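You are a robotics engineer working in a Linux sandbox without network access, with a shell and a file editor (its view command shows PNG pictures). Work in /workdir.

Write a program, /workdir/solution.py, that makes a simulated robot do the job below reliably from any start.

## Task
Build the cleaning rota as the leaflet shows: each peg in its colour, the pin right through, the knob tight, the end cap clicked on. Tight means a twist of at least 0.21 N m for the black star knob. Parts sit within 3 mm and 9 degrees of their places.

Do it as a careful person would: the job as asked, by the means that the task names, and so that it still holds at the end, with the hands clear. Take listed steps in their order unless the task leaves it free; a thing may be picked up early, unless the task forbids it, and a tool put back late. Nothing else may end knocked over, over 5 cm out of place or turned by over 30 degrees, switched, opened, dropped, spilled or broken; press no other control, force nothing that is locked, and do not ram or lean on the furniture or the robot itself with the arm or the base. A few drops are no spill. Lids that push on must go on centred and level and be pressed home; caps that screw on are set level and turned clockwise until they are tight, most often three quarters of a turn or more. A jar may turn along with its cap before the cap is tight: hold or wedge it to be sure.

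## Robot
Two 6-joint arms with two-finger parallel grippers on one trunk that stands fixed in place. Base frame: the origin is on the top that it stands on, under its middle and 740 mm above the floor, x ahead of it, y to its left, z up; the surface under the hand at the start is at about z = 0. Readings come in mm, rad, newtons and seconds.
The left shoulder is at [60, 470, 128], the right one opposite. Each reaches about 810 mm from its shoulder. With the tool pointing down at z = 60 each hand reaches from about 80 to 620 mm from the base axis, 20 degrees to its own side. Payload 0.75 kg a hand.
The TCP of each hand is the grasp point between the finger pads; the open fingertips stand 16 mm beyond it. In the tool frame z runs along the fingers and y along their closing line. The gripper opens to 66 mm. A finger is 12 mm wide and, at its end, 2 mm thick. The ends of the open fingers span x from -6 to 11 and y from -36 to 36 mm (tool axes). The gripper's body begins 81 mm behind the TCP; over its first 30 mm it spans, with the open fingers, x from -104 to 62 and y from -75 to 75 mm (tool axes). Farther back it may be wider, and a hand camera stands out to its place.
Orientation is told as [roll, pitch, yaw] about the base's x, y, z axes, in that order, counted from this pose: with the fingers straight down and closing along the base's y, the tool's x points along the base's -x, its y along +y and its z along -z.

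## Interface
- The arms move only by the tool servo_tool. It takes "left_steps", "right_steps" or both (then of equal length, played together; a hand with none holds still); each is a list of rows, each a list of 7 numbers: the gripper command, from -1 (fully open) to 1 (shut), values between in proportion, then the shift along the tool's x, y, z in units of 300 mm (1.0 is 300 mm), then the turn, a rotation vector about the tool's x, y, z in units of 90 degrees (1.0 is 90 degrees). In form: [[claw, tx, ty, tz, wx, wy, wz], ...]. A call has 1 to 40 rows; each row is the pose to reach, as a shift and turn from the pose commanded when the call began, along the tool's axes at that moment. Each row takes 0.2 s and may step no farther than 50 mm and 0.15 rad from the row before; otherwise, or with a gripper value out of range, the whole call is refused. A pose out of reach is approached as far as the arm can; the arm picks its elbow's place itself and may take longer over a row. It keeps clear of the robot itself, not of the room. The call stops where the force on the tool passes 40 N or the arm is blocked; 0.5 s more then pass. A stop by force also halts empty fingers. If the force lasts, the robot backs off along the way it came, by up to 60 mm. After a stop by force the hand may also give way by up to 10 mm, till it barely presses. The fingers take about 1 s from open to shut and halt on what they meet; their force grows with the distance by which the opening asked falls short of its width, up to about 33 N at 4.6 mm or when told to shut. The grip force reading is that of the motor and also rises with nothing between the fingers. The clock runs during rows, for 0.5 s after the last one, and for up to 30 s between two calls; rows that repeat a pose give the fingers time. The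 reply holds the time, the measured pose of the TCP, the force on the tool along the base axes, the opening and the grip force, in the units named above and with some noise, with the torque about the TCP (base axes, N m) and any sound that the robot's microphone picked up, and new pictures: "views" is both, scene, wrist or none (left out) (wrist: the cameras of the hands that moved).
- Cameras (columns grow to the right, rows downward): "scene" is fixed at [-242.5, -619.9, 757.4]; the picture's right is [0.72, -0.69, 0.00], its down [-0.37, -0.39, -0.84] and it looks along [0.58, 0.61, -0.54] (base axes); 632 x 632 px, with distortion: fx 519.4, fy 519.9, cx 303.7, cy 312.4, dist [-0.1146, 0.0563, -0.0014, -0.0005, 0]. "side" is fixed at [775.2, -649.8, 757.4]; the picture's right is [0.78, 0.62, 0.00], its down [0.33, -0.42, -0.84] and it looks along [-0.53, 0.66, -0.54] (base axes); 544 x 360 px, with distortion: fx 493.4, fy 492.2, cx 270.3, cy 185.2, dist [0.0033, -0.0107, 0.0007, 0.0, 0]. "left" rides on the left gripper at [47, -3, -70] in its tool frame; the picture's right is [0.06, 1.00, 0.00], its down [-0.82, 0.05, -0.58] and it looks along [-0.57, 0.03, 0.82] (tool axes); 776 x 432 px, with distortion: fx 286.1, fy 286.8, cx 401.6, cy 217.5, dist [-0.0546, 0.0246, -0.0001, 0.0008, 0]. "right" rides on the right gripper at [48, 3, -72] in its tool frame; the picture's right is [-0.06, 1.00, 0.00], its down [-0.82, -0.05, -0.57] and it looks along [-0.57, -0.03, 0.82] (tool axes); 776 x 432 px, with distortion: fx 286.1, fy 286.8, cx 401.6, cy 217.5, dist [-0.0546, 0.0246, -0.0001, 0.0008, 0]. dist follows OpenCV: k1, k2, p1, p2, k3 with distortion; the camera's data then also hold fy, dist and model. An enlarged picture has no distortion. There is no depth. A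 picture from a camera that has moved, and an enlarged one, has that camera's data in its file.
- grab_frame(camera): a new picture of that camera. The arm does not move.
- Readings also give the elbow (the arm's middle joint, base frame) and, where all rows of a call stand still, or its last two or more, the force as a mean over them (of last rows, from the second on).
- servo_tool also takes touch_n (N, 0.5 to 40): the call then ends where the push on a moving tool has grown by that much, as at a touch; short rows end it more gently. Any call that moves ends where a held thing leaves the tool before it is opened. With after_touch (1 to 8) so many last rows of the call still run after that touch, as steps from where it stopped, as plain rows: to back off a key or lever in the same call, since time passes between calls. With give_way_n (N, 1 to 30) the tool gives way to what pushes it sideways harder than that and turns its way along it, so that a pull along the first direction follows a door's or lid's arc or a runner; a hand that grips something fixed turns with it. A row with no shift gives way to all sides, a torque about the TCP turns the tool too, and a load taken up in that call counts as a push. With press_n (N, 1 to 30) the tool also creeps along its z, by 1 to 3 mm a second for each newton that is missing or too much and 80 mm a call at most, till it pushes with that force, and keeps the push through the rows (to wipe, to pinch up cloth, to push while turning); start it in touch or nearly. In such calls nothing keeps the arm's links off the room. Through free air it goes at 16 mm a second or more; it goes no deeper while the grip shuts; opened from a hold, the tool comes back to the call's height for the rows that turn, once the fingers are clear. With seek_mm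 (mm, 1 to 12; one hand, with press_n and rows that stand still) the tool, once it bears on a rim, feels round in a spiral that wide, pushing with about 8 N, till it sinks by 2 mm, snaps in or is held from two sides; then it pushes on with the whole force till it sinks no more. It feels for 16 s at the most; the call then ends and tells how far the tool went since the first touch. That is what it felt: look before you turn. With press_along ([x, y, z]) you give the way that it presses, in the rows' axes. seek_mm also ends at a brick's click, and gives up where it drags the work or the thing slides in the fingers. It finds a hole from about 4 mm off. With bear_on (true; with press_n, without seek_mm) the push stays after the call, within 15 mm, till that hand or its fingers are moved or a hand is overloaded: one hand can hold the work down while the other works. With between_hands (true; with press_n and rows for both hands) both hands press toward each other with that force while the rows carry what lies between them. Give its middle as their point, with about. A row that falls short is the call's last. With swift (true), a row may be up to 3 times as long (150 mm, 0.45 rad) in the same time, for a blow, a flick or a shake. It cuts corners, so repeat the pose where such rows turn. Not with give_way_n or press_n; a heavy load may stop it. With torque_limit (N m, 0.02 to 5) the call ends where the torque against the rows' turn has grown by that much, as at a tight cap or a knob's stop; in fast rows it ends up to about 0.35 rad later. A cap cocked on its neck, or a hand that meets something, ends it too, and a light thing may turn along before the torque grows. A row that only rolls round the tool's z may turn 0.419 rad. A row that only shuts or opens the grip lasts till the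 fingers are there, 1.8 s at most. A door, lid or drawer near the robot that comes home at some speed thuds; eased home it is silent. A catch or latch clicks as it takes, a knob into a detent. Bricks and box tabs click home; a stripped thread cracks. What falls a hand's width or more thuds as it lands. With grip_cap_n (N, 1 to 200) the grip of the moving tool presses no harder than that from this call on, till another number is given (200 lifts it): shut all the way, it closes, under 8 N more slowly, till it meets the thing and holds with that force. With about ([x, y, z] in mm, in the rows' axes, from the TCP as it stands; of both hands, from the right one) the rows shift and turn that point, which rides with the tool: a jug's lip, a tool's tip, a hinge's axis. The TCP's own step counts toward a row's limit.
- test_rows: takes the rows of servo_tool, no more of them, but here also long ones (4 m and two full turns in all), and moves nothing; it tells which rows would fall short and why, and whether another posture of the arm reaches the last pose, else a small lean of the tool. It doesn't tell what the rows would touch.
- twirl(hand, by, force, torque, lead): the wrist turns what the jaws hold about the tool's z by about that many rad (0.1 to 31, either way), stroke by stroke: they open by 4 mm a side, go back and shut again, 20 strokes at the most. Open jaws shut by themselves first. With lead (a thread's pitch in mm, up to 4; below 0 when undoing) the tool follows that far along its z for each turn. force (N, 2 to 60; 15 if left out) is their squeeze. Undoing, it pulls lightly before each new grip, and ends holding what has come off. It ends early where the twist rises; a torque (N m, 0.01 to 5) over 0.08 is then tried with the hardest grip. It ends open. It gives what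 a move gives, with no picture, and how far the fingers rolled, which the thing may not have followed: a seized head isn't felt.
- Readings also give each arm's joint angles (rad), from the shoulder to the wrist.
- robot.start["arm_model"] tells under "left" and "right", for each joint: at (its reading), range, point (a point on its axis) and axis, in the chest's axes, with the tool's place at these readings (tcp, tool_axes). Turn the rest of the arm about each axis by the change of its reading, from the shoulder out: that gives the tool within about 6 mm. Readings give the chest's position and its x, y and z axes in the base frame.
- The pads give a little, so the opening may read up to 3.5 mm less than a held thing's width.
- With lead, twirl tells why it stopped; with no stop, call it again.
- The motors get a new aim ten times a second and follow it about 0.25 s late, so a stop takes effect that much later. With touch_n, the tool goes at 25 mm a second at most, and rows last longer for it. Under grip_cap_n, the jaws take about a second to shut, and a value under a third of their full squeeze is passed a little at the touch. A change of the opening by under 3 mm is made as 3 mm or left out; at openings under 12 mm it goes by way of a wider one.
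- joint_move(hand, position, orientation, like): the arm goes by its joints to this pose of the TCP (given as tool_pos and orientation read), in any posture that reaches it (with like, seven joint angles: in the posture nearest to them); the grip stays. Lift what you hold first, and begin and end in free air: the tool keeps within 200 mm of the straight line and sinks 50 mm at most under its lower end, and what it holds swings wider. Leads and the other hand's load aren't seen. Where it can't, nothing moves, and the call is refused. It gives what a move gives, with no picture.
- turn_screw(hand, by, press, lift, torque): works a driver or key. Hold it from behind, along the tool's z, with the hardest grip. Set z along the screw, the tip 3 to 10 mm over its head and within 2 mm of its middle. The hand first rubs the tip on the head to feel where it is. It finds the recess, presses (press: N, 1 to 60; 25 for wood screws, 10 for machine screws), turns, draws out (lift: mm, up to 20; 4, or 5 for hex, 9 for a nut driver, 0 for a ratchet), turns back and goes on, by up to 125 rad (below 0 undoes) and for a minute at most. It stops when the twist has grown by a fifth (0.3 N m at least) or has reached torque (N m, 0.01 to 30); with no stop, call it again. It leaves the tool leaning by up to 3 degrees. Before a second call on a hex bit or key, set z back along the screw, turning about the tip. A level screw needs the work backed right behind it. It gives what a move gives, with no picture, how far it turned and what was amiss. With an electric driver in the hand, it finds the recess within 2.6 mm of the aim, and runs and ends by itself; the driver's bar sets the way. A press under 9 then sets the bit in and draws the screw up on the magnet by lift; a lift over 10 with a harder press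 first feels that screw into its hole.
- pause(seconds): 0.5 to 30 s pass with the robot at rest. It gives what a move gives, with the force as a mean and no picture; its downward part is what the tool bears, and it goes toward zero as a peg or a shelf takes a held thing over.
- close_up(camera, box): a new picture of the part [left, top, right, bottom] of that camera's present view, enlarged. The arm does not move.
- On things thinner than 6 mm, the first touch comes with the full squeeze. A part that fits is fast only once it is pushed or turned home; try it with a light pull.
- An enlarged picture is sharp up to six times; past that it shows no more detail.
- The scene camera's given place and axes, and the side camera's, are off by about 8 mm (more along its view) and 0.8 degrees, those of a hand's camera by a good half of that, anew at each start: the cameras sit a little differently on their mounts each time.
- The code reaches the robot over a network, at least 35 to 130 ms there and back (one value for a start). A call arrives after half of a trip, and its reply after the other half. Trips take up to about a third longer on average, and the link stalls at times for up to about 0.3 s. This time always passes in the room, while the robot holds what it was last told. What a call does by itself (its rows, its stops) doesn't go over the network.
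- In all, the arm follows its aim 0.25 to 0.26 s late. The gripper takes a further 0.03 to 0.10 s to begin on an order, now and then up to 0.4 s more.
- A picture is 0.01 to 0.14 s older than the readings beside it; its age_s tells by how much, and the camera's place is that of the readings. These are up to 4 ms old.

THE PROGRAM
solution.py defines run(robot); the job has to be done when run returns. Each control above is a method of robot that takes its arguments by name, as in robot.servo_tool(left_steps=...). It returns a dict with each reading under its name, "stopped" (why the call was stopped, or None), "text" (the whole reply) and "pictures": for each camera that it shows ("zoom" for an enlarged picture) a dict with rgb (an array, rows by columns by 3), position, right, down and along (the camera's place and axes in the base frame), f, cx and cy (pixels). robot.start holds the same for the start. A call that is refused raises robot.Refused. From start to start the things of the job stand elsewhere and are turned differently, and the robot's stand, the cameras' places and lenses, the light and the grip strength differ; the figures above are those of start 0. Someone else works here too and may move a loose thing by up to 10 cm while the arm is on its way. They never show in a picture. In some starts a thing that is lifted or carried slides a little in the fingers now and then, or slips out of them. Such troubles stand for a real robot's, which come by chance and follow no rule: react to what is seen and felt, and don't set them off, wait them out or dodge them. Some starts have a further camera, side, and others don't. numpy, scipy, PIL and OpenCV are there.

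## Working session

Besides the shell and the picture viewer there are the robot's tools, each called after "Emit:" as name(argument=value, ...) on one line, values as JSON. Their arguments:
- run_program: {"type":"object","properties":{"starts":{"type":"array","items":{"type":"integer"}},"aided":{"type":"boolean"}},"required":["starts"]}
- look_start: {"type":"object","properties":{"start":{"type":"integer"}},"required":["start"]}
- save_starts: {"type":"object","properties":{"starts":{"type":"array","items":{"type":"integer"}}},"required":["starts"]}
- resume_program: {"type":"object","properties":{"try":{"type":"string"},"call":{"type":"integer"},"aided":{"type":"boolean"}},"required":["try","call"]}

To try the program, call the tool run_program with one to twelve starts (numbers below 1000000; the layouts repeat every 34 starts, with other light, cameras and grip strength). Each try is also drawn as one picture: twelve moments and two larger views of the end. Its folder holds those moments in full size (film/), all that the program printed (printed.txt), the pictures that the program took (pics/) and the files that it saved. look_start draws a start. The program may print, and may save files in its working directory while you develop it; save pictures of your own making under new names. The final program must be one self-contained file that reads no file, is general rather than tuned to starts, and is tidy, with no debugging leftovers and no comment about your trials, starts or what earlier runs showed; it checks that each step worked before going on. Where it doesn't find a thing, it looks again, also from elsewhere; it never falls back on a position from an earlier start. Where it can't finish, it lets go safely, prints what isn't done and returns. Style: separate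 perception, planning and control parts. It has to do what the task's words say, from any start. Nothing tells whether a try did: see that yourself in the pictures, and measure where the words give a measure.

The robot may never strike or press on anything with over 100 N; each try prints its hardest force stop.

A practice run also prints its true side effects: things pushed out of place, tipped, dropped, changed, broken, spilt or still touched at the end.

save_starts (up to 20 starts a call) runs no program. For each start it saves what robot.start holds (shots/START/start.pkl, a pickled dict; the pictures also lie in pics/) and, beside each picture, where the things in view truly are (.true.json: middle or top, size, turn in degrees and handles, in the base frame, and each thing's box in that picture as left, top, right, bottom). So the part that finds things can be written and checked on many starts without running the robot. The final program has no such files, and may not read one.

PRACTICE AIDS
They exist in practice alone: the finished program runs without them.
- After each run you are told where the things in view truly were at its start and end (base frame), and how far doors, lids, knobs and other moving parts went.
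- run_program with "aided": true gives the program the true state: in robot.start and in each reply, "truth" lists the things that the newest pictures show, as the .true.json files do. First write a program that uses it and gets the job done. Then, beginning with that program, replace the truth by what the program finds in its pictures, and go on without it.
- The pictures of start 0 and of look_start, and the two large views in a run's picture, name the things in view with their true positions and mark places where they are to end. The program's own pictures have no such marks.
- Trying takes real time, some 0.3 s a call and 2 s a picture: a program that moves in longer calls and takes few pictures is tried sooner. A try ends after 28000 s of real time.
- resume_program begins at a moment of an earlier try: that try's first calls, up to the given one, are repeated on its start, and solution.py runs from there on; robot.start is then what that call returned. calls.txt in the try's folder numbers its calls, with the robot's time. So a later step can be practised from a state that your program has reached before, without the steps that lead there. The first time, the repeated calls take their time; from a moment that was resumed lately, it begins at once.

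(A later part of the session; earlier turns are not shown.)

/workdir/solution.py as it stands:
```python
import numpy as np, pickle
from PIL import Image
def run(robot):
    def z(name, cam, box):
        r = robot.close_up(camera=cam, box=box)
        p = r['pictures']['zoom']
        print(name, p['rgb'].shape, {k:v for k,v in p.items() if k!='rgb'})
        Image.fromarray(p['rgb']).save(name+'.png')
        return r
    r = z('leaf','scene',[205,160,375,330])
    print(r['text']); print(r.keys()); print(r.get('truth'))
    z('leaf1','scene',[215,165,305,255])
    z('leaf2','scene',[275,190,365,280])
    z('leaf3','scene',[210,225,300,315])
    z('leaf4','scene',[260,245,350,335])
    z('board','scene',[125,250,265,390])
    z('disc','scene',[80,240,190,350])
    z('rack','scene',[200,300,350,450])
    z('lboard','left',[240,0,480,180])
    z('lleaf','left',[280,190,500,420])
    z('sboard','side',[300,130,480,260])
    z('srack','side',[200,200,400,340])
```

View /tmp/leafs.png

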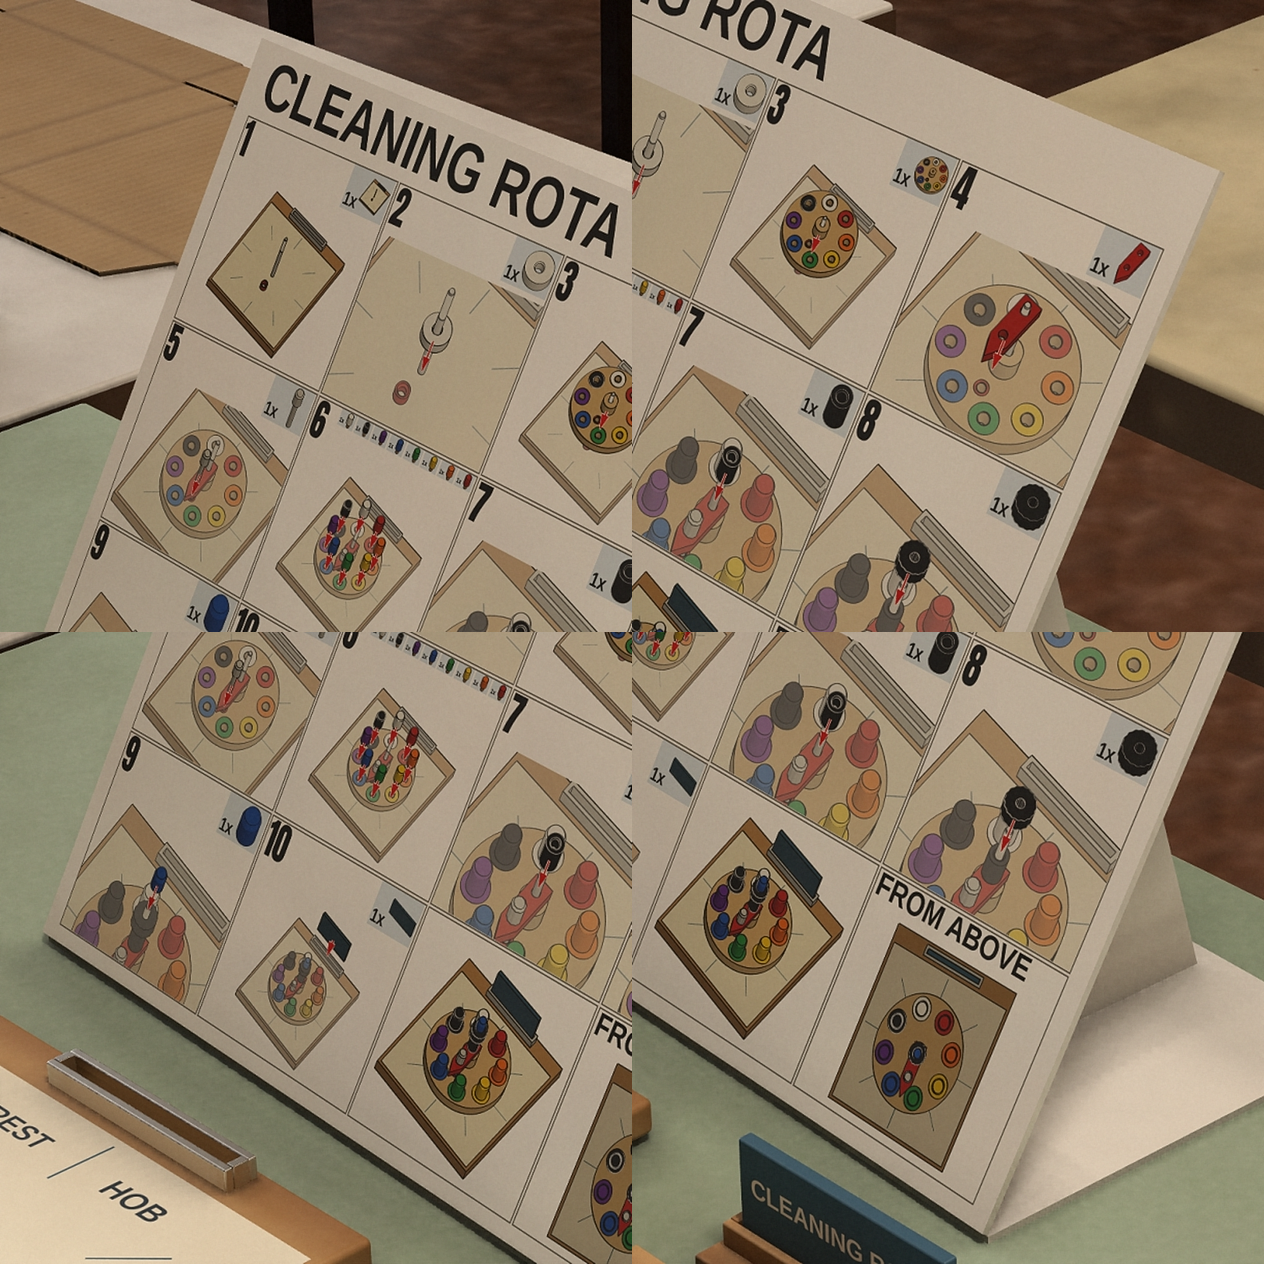

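View /tmp/parts.png

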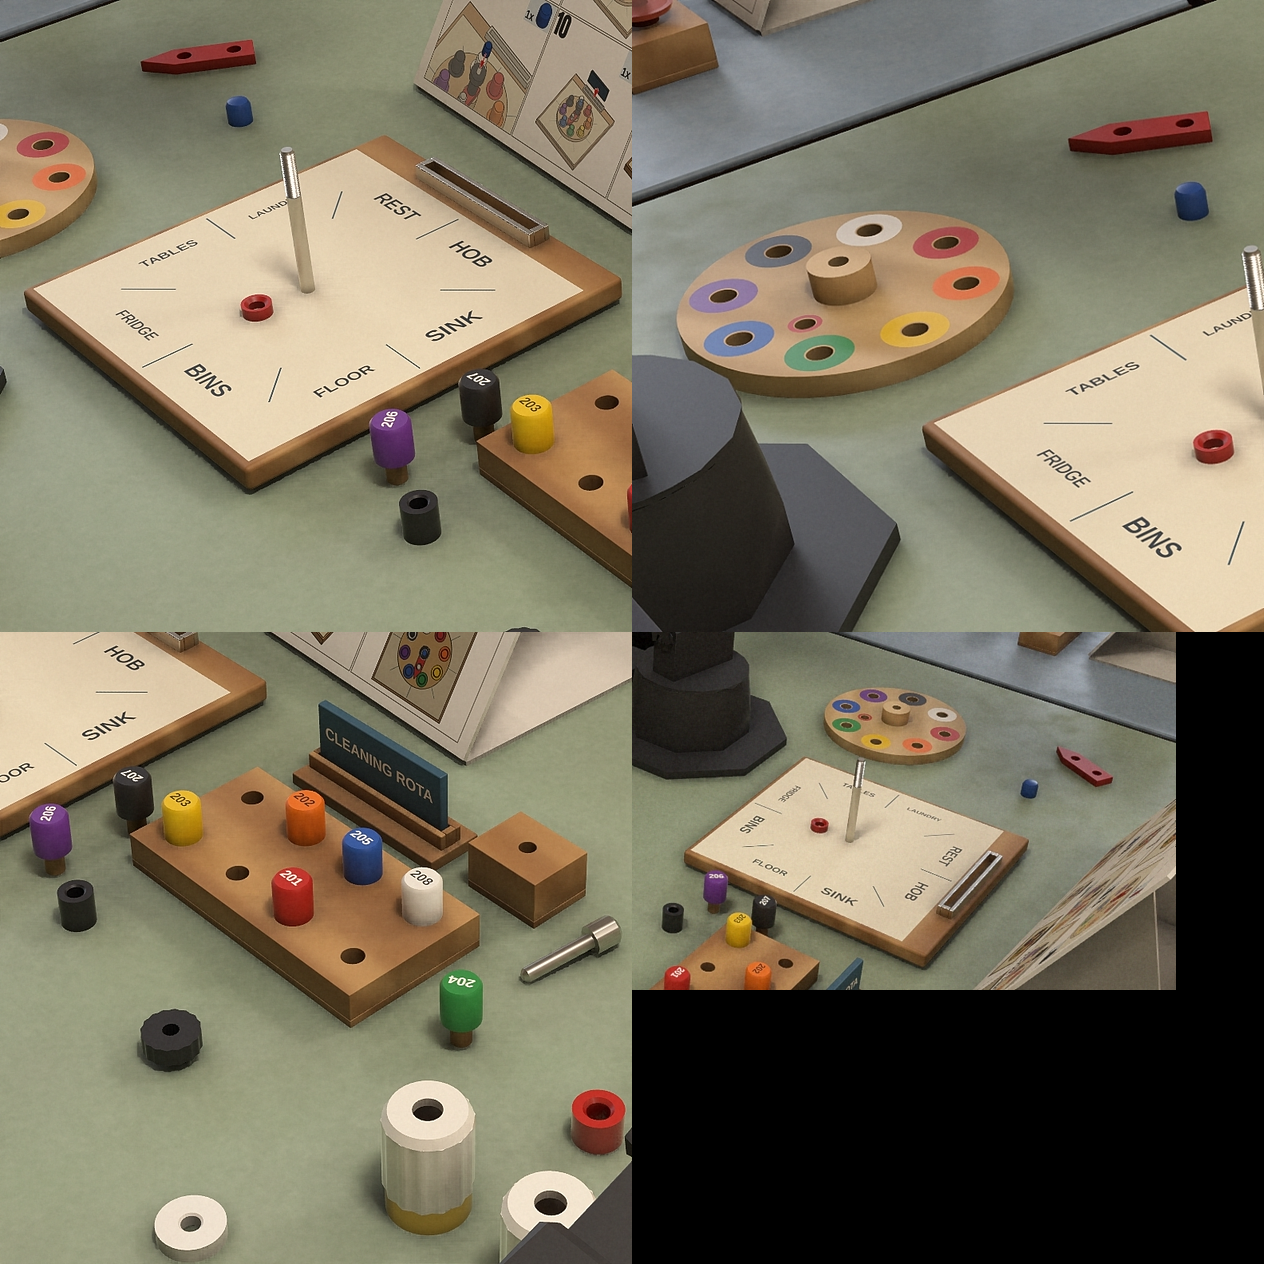

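```bash
cd /workdir; mkdir -p dev; cat > dev/common.py <<'EOF'
import json,glob,pickle,numpy as np,cv2
from PIL import Image
def truth(s):
    T={}
    for f in sorted(glob.glob(f'/workdir/shots/{s}/pics/*.true.json')):
        for t in json.load(open(f))['things']: T[t['name']]=t
    return T
def start(s): return pickle.load(open(f'/workdir/shots/{s}/start.pkl','rb'))
def proj(p,X):
    X=np.asarray(X,float); d=X-p['position']
    x=d@p['right'];y=d@p['down'];z=d@p['along']
    x=x/z;y=y/z
    if 'dist' in p:
        k1,k2,p1,p2,k3=p['dist']; r=x*x+y*y; g=1+k1*r+k2*r*r+k3*r**3
        x,y=x*g+2*p1*x*y+p2*(r+2*x*x),y*g+p1*(r+2*y*y)+2*p2*x*y
    return np.stack([p['f']*x+p['cx'],p.get('fy',p['f'])*y+p['cy']],-1)
def sheet(ims,cols,path,scale=1.0):
    ims=[np.asarray(i) for i in ims]
    if scale!=1: ims=[cv2.resize(i,None,fx=scale,fy=scale,interpolation=cv2.INTER_AREA if scale<1 else cv2.INTER_CUBIC) for i in ims]
    h=max(i.shape[0] for i in ims);w=max(i.shape[1] for i in ims)
    rows=(len(ims)+cols-1)//cols
    W=np.zeros((rows*h,cols*w,3),np.uint8)
    for k,i in enumerate(ims):
        if i.ndim==2: i=np.dstack([i]*3)
        W[(k//cols)*h:(k//cols)*h+i.shape[0],(k%cols)*w:(k%cols)*w+i.shape[1]]=i[...,:3]
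    Image.fromarray(W).save(path)
EOF
cd dev; python3 -c "
from common import *
for s in range(34):
    d=start(s); P=d['pictures']
    print(s,'L',np.round(d['left_tool_pos']),'R',np.round(d['right_tool_pos']),'sh',d['arm_model']['left']['point'][1],d['chest position'],'scene',np.round(P['scene']['position']),P['scene']['rgb'].shape,P['scene']['f'],'side',np.round(P['side']['position']),P['side']['rgb'].shape,P['side']['f'],'L',P['left']['rgb'].shape,P['left']['f'],np.round(P['left']['position']-d['left_tool_pos']),np.round(P['left']['along'],2))
sheet([start(s)['pictures']['scene']['rgb'] for s in range(1,10)],3,'/tmp/a.png',0.8)
"
```

```text
0 L [343. 411. 329.] R [ 301. -470.  325.] sh [60.0, 470.0, 0.0] [0.1, -0.1, 127.9] scene [-242. -620.  757.] (632, 632, 3) 519.4 side [ 775. -650.  757.] (360, 544, 3) 493.4 L (432, 776, 3) 286.1 [-46.  -3.  71.] [ 0.57  0.04 -0.82]
1 L [339. 311. 260.] R [289. -20. 258.] sh [60.0, 470.0, 0.0] [0.0, 0.0, 127.8] scene [  64. 1138.  732.] (632, 632, 3) 642.0 side [1064.  562.  732.] (360, 544, 3) 461.4 L (432, 776, 3) 286.1 [-47.  -4.  73.] [ 0.56  0.04 -0.82]
2 L [345.  74. 258.] R [ 288. -205.  311.] sh [60.0, 470.0, 0.0] [-0.1, 0.0, 128.0] scene [-167.  546.  744.] (632, 632, 3) 598.3 side [ 920. -189.  822.] (360, 544, 3) 391.1 L (432, 776, 3) 286.1 [-47.  -3.  73.] [ 0.57  0.04 -0.82]
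3 L [336. 318. 297.] R [ 300. -470.  325.] sh [60.0, 470.0, 0.0] [0.1, -0.0, 128.0] scene [-199. -810. 1103.] (632, 632, 3) 771.8 side [ 948.   19. 1059.] (360, 544, 3) 410.5 L (432, 776, 3) 286.1 [-46.  -3.  73.] [ 0.57  0.04 -0.82]
4 L [348.  60. 258.] R [ 303. -181.  308.] sh [60.0, 470.0, 0.0] [0.1, -0.1, 127.9] scene [-550. -579.  838.] (632, 632, 3) 771.8 side [914. 354. 835.] (360, 544, 3) 347.1 L (432, 776, 3) 286.1 [-47.  -4.  72.] [ 0.57  0.04 -0.82]
5 L [307. 175. 259.] R [341. -92. 258.] sh [60.0, 470.0, 0.0] [-0.1, -0.0, 128.3] scene [801. 818. 738.] (632, 632, 3) 635.2 side [  67.  262. 1108.] (360, 544, 3) 461.3 L (432, 776, 3) 286.1 [-47.  -3.  73.] [ 0.57  0.04 -0.82]
6 L [287.  31. 258.] R [ 331. -350.  303.] sh [60.0, 470.0, 0.0] [-0.0, -0.1, 128.0] scene [ 998.  544. 1188.] (632, 632, 3) 771.8 side [  -4. -412.  918.] (360, 544, 3) 394.7 L (432, 776, 3) 286.1 [-47.  -4.  73.] [ 0.57  0.04 -0.82]
7 L [345.  73. 259.] R [ 361. -273.  261.] sh [60.0, 470.0, 0.0] [-0.0, -0.1, 128.0] scene [1021.   79. 1233.] (632, 632, 3) 727.3 side [-291. -574.  459.] (360, 544, 3) 493.4 L (432, 776, 3) 286.1 [-47.  -3.  73.] [ 0.56  0.04 -0.82]
8 L [286. 306. 348.] R [ 301. -470.  325.] sh [60.0, 470.0, 0.0] [-0.2, 0.0, 127.8] scene [-210. -591.  824.] (632, 632, 3) 530.0 side [ -529. -1072.  1305.] (360, 544, 3) 493.4 L (432, 776, 3) 286.1 [-47.  -3.  73.] [ 0.57  0.04 -0.82]
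9 L [339.  96. 258.] R [ 296. -193.  294.] sh [60.0, 470.0, 0.0] [-0.0, 0.1, 128.1] scene [-473. 1087. 1372.] (632, 632, 3) 771.8 side [925. 634. 670.] (360, 544, 3) 440.1 L (432, 776, 3) 286.1 [-47.  -4.  73.] [ 0.57  0.04 -0.82]
10 L [285.  44. 258.] R [ 294. -197.  311.] sh [60.0, 470.0, 0.0] [0.2, 0.2, 128.2] scene [ 709. -475.  751.] (632, 632, 3) 595.2 side [-354. 1161. 1337.] (360, 544, 3) 493.4 L (432, 776, 3) 286.1 [-47.  -4.  73.] [ 0.57  0.04 -0.82]
11 L [278. 394. 292.] R [ 301. -470.  325.] sh [60.0, 470.0, 0.0] [0.2, -0.0, 128.0] scene [-138. -533.  897.] (632, 632, 3) 771.8 side [ -467. -1003.  1380.] (360, 544, 3) 493.4 L (432, 776, 3) 286.1 [-47.  -3.  72.] [ 0.57  0.04 -0.82]
12 L [334. 113. 258.] R [ 360. -260.  259.] sh [60.0, 470.0, 0.0] [0.2, -0.1, 128.1] scene [ 751. -546.  675.] (632, 632, 3) 592.9 side [  13. -327.  960.] (360, 544, 3) 419.6 L (432, 776, 3) 286.1 [-47.  -4.  73.] [ 0.57  0.04 -0.82]
13 L [340.  94. 258.] R [ 308. -172.  259.] sh [60.0, 470.0, 0.0] [-0.2, -0.1, 128.0] scene [ 887. -249.  804.] (632, 632, 3) 628.2 side [152. 782. 804.] (360, 544, 3) 372.4 L (432, 776, 3) 286.1 [-47.  -4.  73.] [ 0.57  0.04 -0.82]
14 L [274. 316. 351.] R [ 301. -471.  325.] sh [60.0, 470.0, 0.0] [-0.0, 0.1, 128.0] scene [-143. -502.  940.] (632, 632, 3) 771.8 side [-465. -969. 1433.] (360, 544, 3) 493.4 L (432, 776, 3) 286.1 [-47.  -4.  73.] [ 0.57  0.04 -0.82]
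15 L [312. 166. 260.] R [ 332. -121.  259.] sh [60.0, 470.0, 0.0] [-0.0, 0.0, 128.0] scene [150. 978. 698.] (632, 632, 3) 631.6 side [-474. 1457. 1056.] (360, 544, 3) 493.4 L (432, 776, 3) 286.1 [-47.  -3.  73.] [ 0.57  0.04 -0.82]
16 L [287.  26. 258.] R [ 302. -289.  343.] sh [60.0, 470.0, 0.0] [-0.1, 0.2, 127.9] scene [-401.  815.  906.] (632, 632, 3) 746.4 side [1053.   -8.  711.] (360, 544, 3) 466.7 L (432, 776, 3) 286.1 [-47.  -4.  73.] [ 0.57  0.04 -0.82]
17 L [262. 123. 294.] R [348. -64. 258.] sh [60.0, 470.0, 0.0] [0.0, 0.2, 128.1] scene [-564. -738.  469.] (632, 632, 3) 771.8 side [-126. -188.  947.] (360, 544, 3) 493.4 L (432, 776, 3) 286.1 [-47.  -4.  72.] [ 0.57  0.04 -0.82]
18 L [283.  57. 292.] R [ 320. -149.  259.] sh [60.0, 470.0, 0.0] [-0.0, 0.1, 128.1] scene [680. 635. 838.] (632, 632, 3) 575.5 side [  73. -373.  944.] (360, 544, 3) 427.6 L (432, 776, 3) 286.1 [-47.  -3.  73.] [ 0.57  0.04 -0.82]
19 L [336. 109. 259.] R [ 306. -175.  260.] sh [60.0, 470.0, 0.0] [-0.0, 0.1, 128.0] scene [-249. -438.  677.] (632, 632, 3) 620.2 side [598. 824. 676.] (360, 544, 3) 380.1 L (432, 776, 3) 286.1 [-46.  -3.  73.] [ 0.56  0.04 -0.82]
20 L [403. 403. 260.] R [ 300. -470.  325.] sh [60.0, 470.0, 0.0] [-0.2, -0.1, 127.9] scene [-401. -792. 1025.] (632, 632, 3) 721.1 side [1004. -384.  823.] (360, 544, 3) 396.5 L (432, 776, 3) 286.1 [-47.  -3.  72.] [ 0.56  0.04 -0.83]
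21 L [357. 435. 303.] R [ 301. -470.  325.] sh [60.0, 470.0, 0.0] [0.1, 0.0, 128.1] scene [  30. 1069.  733.] (632, 632, 3) 656.9 side [ -16. -483. 1034.] (360, 544, 3) 493.4 L (432, 776, 3) 286.1 [-46.  -3.  73.] [ 0.56  0.04 -0.83]
22 L [340.  94. 257.] R [ 317. -154.  285.] sh [60.0, 470.0, 0.0] [0.1, -0.0, 127.9] scene [1041.  487.  724.] (632, 632, 3) 607.0 side [ -884. -1224.  1414.] (360, 544, 3) 493.4 L (432, 776, 3) 286.1 [-46.  -4.  72.] [ 0.57  0.04 -0.82]
23 L [317. 343. 261.] R [ 301. -470.  326.] sh [60.0, 470.0, 0.0] [-0.1, 0.1, 128.1] scene [-315. -593.  721.] (632, 632, 3) 488.4 side [1026.  536.  862.] (360, 544, 3) 429.8 L (432, 776, 3) 286.1 [-47.  -4.  73.] [ 0.56  0.04 -0.82]
24 L [284. 306. 314.] R [ 301. -470.  325.] sh [60.0, 470.0, 0.0] [0.1, -0.0, 127.9] scene [-109. -513.  966.] (632, 632, 3) 771.8 side [-378. -967. 1498.] (360, 544, 3) 493.4 L (432, 776, 3) 286.1 [-47.  -3.  73.] [ 0.57  0.04 -0.82]
25 L [420. 432. 260.] R [ 301. -469.  325.] sh [60.0, 470.0, 0.0] [0.1, 0.0, 128.1] scene [-124. -456.  997.] (632, 632, 3) 771.8 side [ -23.  681. 1088.] (360, 544, 3) 361.8 L (432, 776, 3) 286.1 [-46.  -3.  73.] [ 0.56  0.04 -0.83]
26 L [331. 122. 259.] R [ 320. -148.  259.] sh [60.0, 470.0, 0.0] [-0.1, 0.2, 127.9] scene [ 742. -507.  654.] (632, 632, 3) 561.6 side [-401. 1069.  823.] (360, 544, 3) 493.4 L (432, 776, 3) 286.1 [-47.  -3.  73.] [ 0.56  0.04 -0.82]
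27 L [330. 125. 259.] R [ 314. -162.  260.] sh [60.0, 470.0, 0.0] [-0.1, -0.1, 128.1] scene [ 732. -479.  653.] (632, 632, 3) 589.9 side [ -63. 1179.  828.] (360, 544, 3) 493.4 L (432, 776, 3) 286.1 [-47.  -3.  73.] [ 0.57  0.04 -0.82]
28 L [341.  91. 258.] R [ 257. -133.  300.] sh [60.0, 470.0, 0.0] [-0.1, -0.1, 128.2] scene [1081.  913.  903.] (632, 632, 3) 771.8 side [ 64. 971. 523.] (360, 544, 3) 493.4 L (432, 776, 3) 286.1 [-47.  -4.  73.] [ 0.57  0.04 -0.82]
29 L [320. 150. 259.] R [339. -98. 258.] sh [60.0, 470.0, 0.0] [-0.0, 0.0, 127.8] scene [841. 509. 838.] (632, 632, 3) 584.9 side [ -41.  208. 1063.] (360, 544, 3) 482.8 L (432, 776, 3) 286.1 [-47.  -3.  73.] [ 0.57  0.04 -0.82]
30 L [347.  61. 260.] R [ 299. -187.  260.] sh [60.0, 470.0, 0.0] [-0.0, 0.2, 128.1] scene [ 848. -388.  760.] (632, 632, 3) 595.8 side [-741. 1134. 1070.] (360, 544, 3) 493.4 L (432, 776, 3) 286.1 [-47.  -3.  73.] [ 0.57  0.04 -0.82]
31 L [288.  23. 258.] R [ 371. -363.  261.] sh [60.0, 470.0, 0.0] [0.1, 0.1, 128.0] scene [ -54. -446.  900.] (632, 632, 3) 620.1 side [880. 193. 900.] (360, 544, 3) 451.8 L (432, 776, 3) 286.1 [-47.  -4.  73.] [ 0.57  0.04 -0.82]
32 L [302. 184. 259.] R [ 335. -111.  258.] sh [60.0, 470.0, 0.0] [-0.1, 0.1, 128.0] scene [-407. -445.  973.] (632, 632, 3) 771.8 side [ 98. 903. 759.] (360, 544, 3) 394.9 L (432, 776, 3) 286.1 [-47.  -4.  73.] [ 0.56  0.04 -0.82]
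33 L [340.  93. 258.] R [ 312. -164.  259.] sh [60.0, 470.0, 0.0] [0.0, -0.1, 128.1] scene [ 922. -353.  635.] (632, 632, 3) 569.6 side [-290. 1040.  803.] (360, 544, 3) 493.4 L (432, 776, 3) 286.1 [-47.  -4.  73.] [ 0.57  0.04 -0.82]
```

View /tmp/a.png

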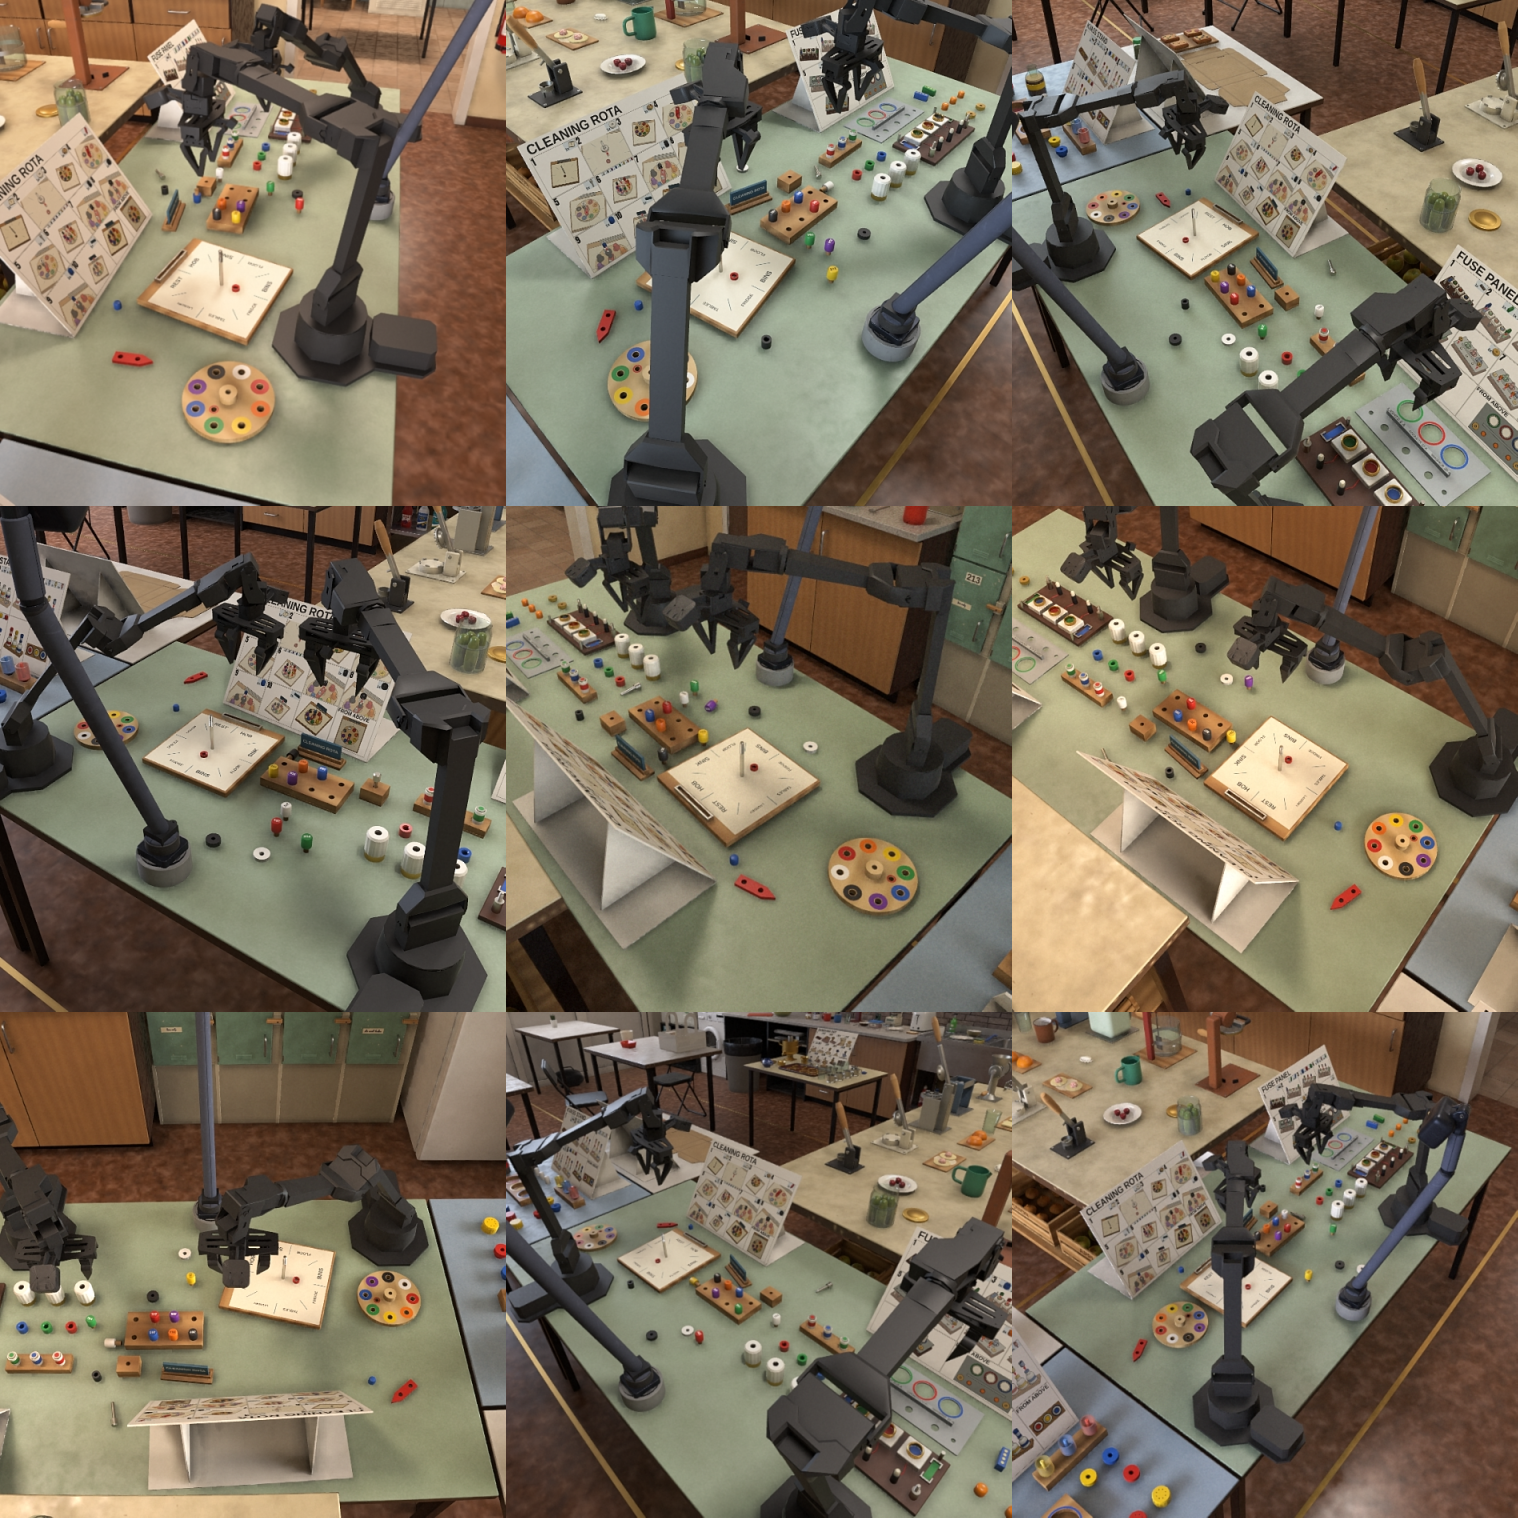

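```bash
cd /workdir
cat > dev/explib.py <<'EOF'
import numpy as np, pickle, time
from scipy.spatial.transform import Rotation as Rot
DOWN=np.diag([-1.,1,-1])
def Rz(a): return Rot.from_rotvec([0,0,a]).as_matrix()
def Ry(a): return Rot.from_rotvec([0,a,0]).as_matrix()
def Rx(a): return Rot.from_rotvec([a,0,0]).as_matrix()
class X:
    def __init__(s,robot):
        s.robot=robot; s.log=[]; s.r=dict(robot.start); s.claw={'left':-1,'right':-1}; s.tag=''
        s.log.append(('start',{}, s.strip(robot.start),''))
    def strip(s,r):
        d={k:v for k,v in r.items() if k!='pictures'}
        d['pictures']={c:{k:v for k,v in p.items() if k!='rgb'} for c,p in r.get('pictures',{}).items()}
        d['wall']=time.time()
        return d
    def call(s,name,**kw):
        r=getattr(s.robot,name)(**kw)
        s.log.append((name,kw,s.strip(r),s.tag))
        s.r.update({k:v for k,v in r.items()})
        return r
    def pose(s,h):
        return np.array(s.r[h+'_tool_pos']),Rot.from_euler('xyz',s.r[h+'_orientation']).as_matrix()@DOWN
    def rel(s,h,dp,dw=(0,0,0),step=35,hold=0,n=None,**kw):
        p,R=s.pose(h); dp=R.T@np.array(dp,float); dw=R.T@np.array(dw,float)
        n=n or int(max(1,np.ceil(np.linalg.norm(dp)/step),np.ceil(np.linalg.norm(dw)/0.13)))
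        rows=[[s.claw[h],*(dp*(i+1)/n/300),*(dw*(i+1)/n/(np.pi/2))] for i in range(n)]
        rows+= [rows[-1]]*hold
        return s.call('servo_tool',**{h+'_steps':[[float(v) for v in r] for r in rows]},**kw)
    def go(s,h,p1,R1,**kw):
        p,R=s.pose(h)
        return s.rel(h,np.array(p1)-p,Rot.from_matrix(R1@R.T).as_rotvec(),**kw)
    def save(s): pickle.dump(s.log,open('log.pkl','wb'))
EOF
cat dev/explib.py > solution.py; cat >> solution.py <<'EOF'
def run(robot):
    x=X(robot)
    try:
        T={t['name']:t for t in robot.start['truth']}
        b=np.array(T['rota board']['centre']); b[2]=12
        rng=np.random.default_rng(1)
        x.go('right',[300,-470,325],DOWN)
        x.tag='cal'
        az0=np.arctan2(b[1]-470,b[0]-60)
        for i in range(28):
            yaw=az0+[0,0.5,1,1.5,2,2.4,1.7,0.9,0.2,-0.5,-1,-1.5,-2,-2.4,-1.6,-0.8][i%16]
            R=Rz(yaw)@Ry(rng.uniform(-0.1,0.35))@Rx(rng.uniform(-0.25,0.25))@DOWN
            along=R@np.array([-0.45,0,0.89])
            h=rng.uniform(235,300)
            c=b-along*h/-along[2]+np.r_[rng.uniform(-25,25,2),0]
            p=c-R@np.array([47,-3,-70])
            p[0]=min(p[0],390)
            d=p[:2]-[60,470]; n=np.linalg.norm(d); p[:2]=np.array([60,470])+d/n*np.clip(n,230,480)
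            r=x.go('left',p,R,views='wrist')
            if i==0: print(r['text'])
            print(i,np.round(p),r['left_tool_pos'],r['stopped'],r['left_ft_force'])
        x.tag='go'
        p=b+[-70,0,150]
        x.go('left',p,DOWN); x.go('left',p,DOWN,views='wrist')
        for ax in range(3):
            x.tag='step%d'%ax
            for sg in [1]*8+[-1]*12+[1]*4:
                d=np.zeros(3); d[ax]=sg*1.5
                r=x.rel('left',d,views='wrist')
                print(ax,sg,r['left_tool_pos'],r['left_orientation'],r['left_ft_force'],r['left_joint angles'])
        x.tag='grip'
        for c in (-0.5,0,0.5,0.8,1,-1):
            x.claw['left']=c
            r=x.rel('left',[0,0,0],views='wrist'); print(c,r['left_width'],r['left_finger_force'],r['t'])
        print(x.call('grab_frame',camera='left').keys())
        print(x.call('test_rows',left_steps=[[-1,-1.5,0,0,0,0,0]])['text'])
    finally: x.save()
EOF
```

```text
(no output)
```

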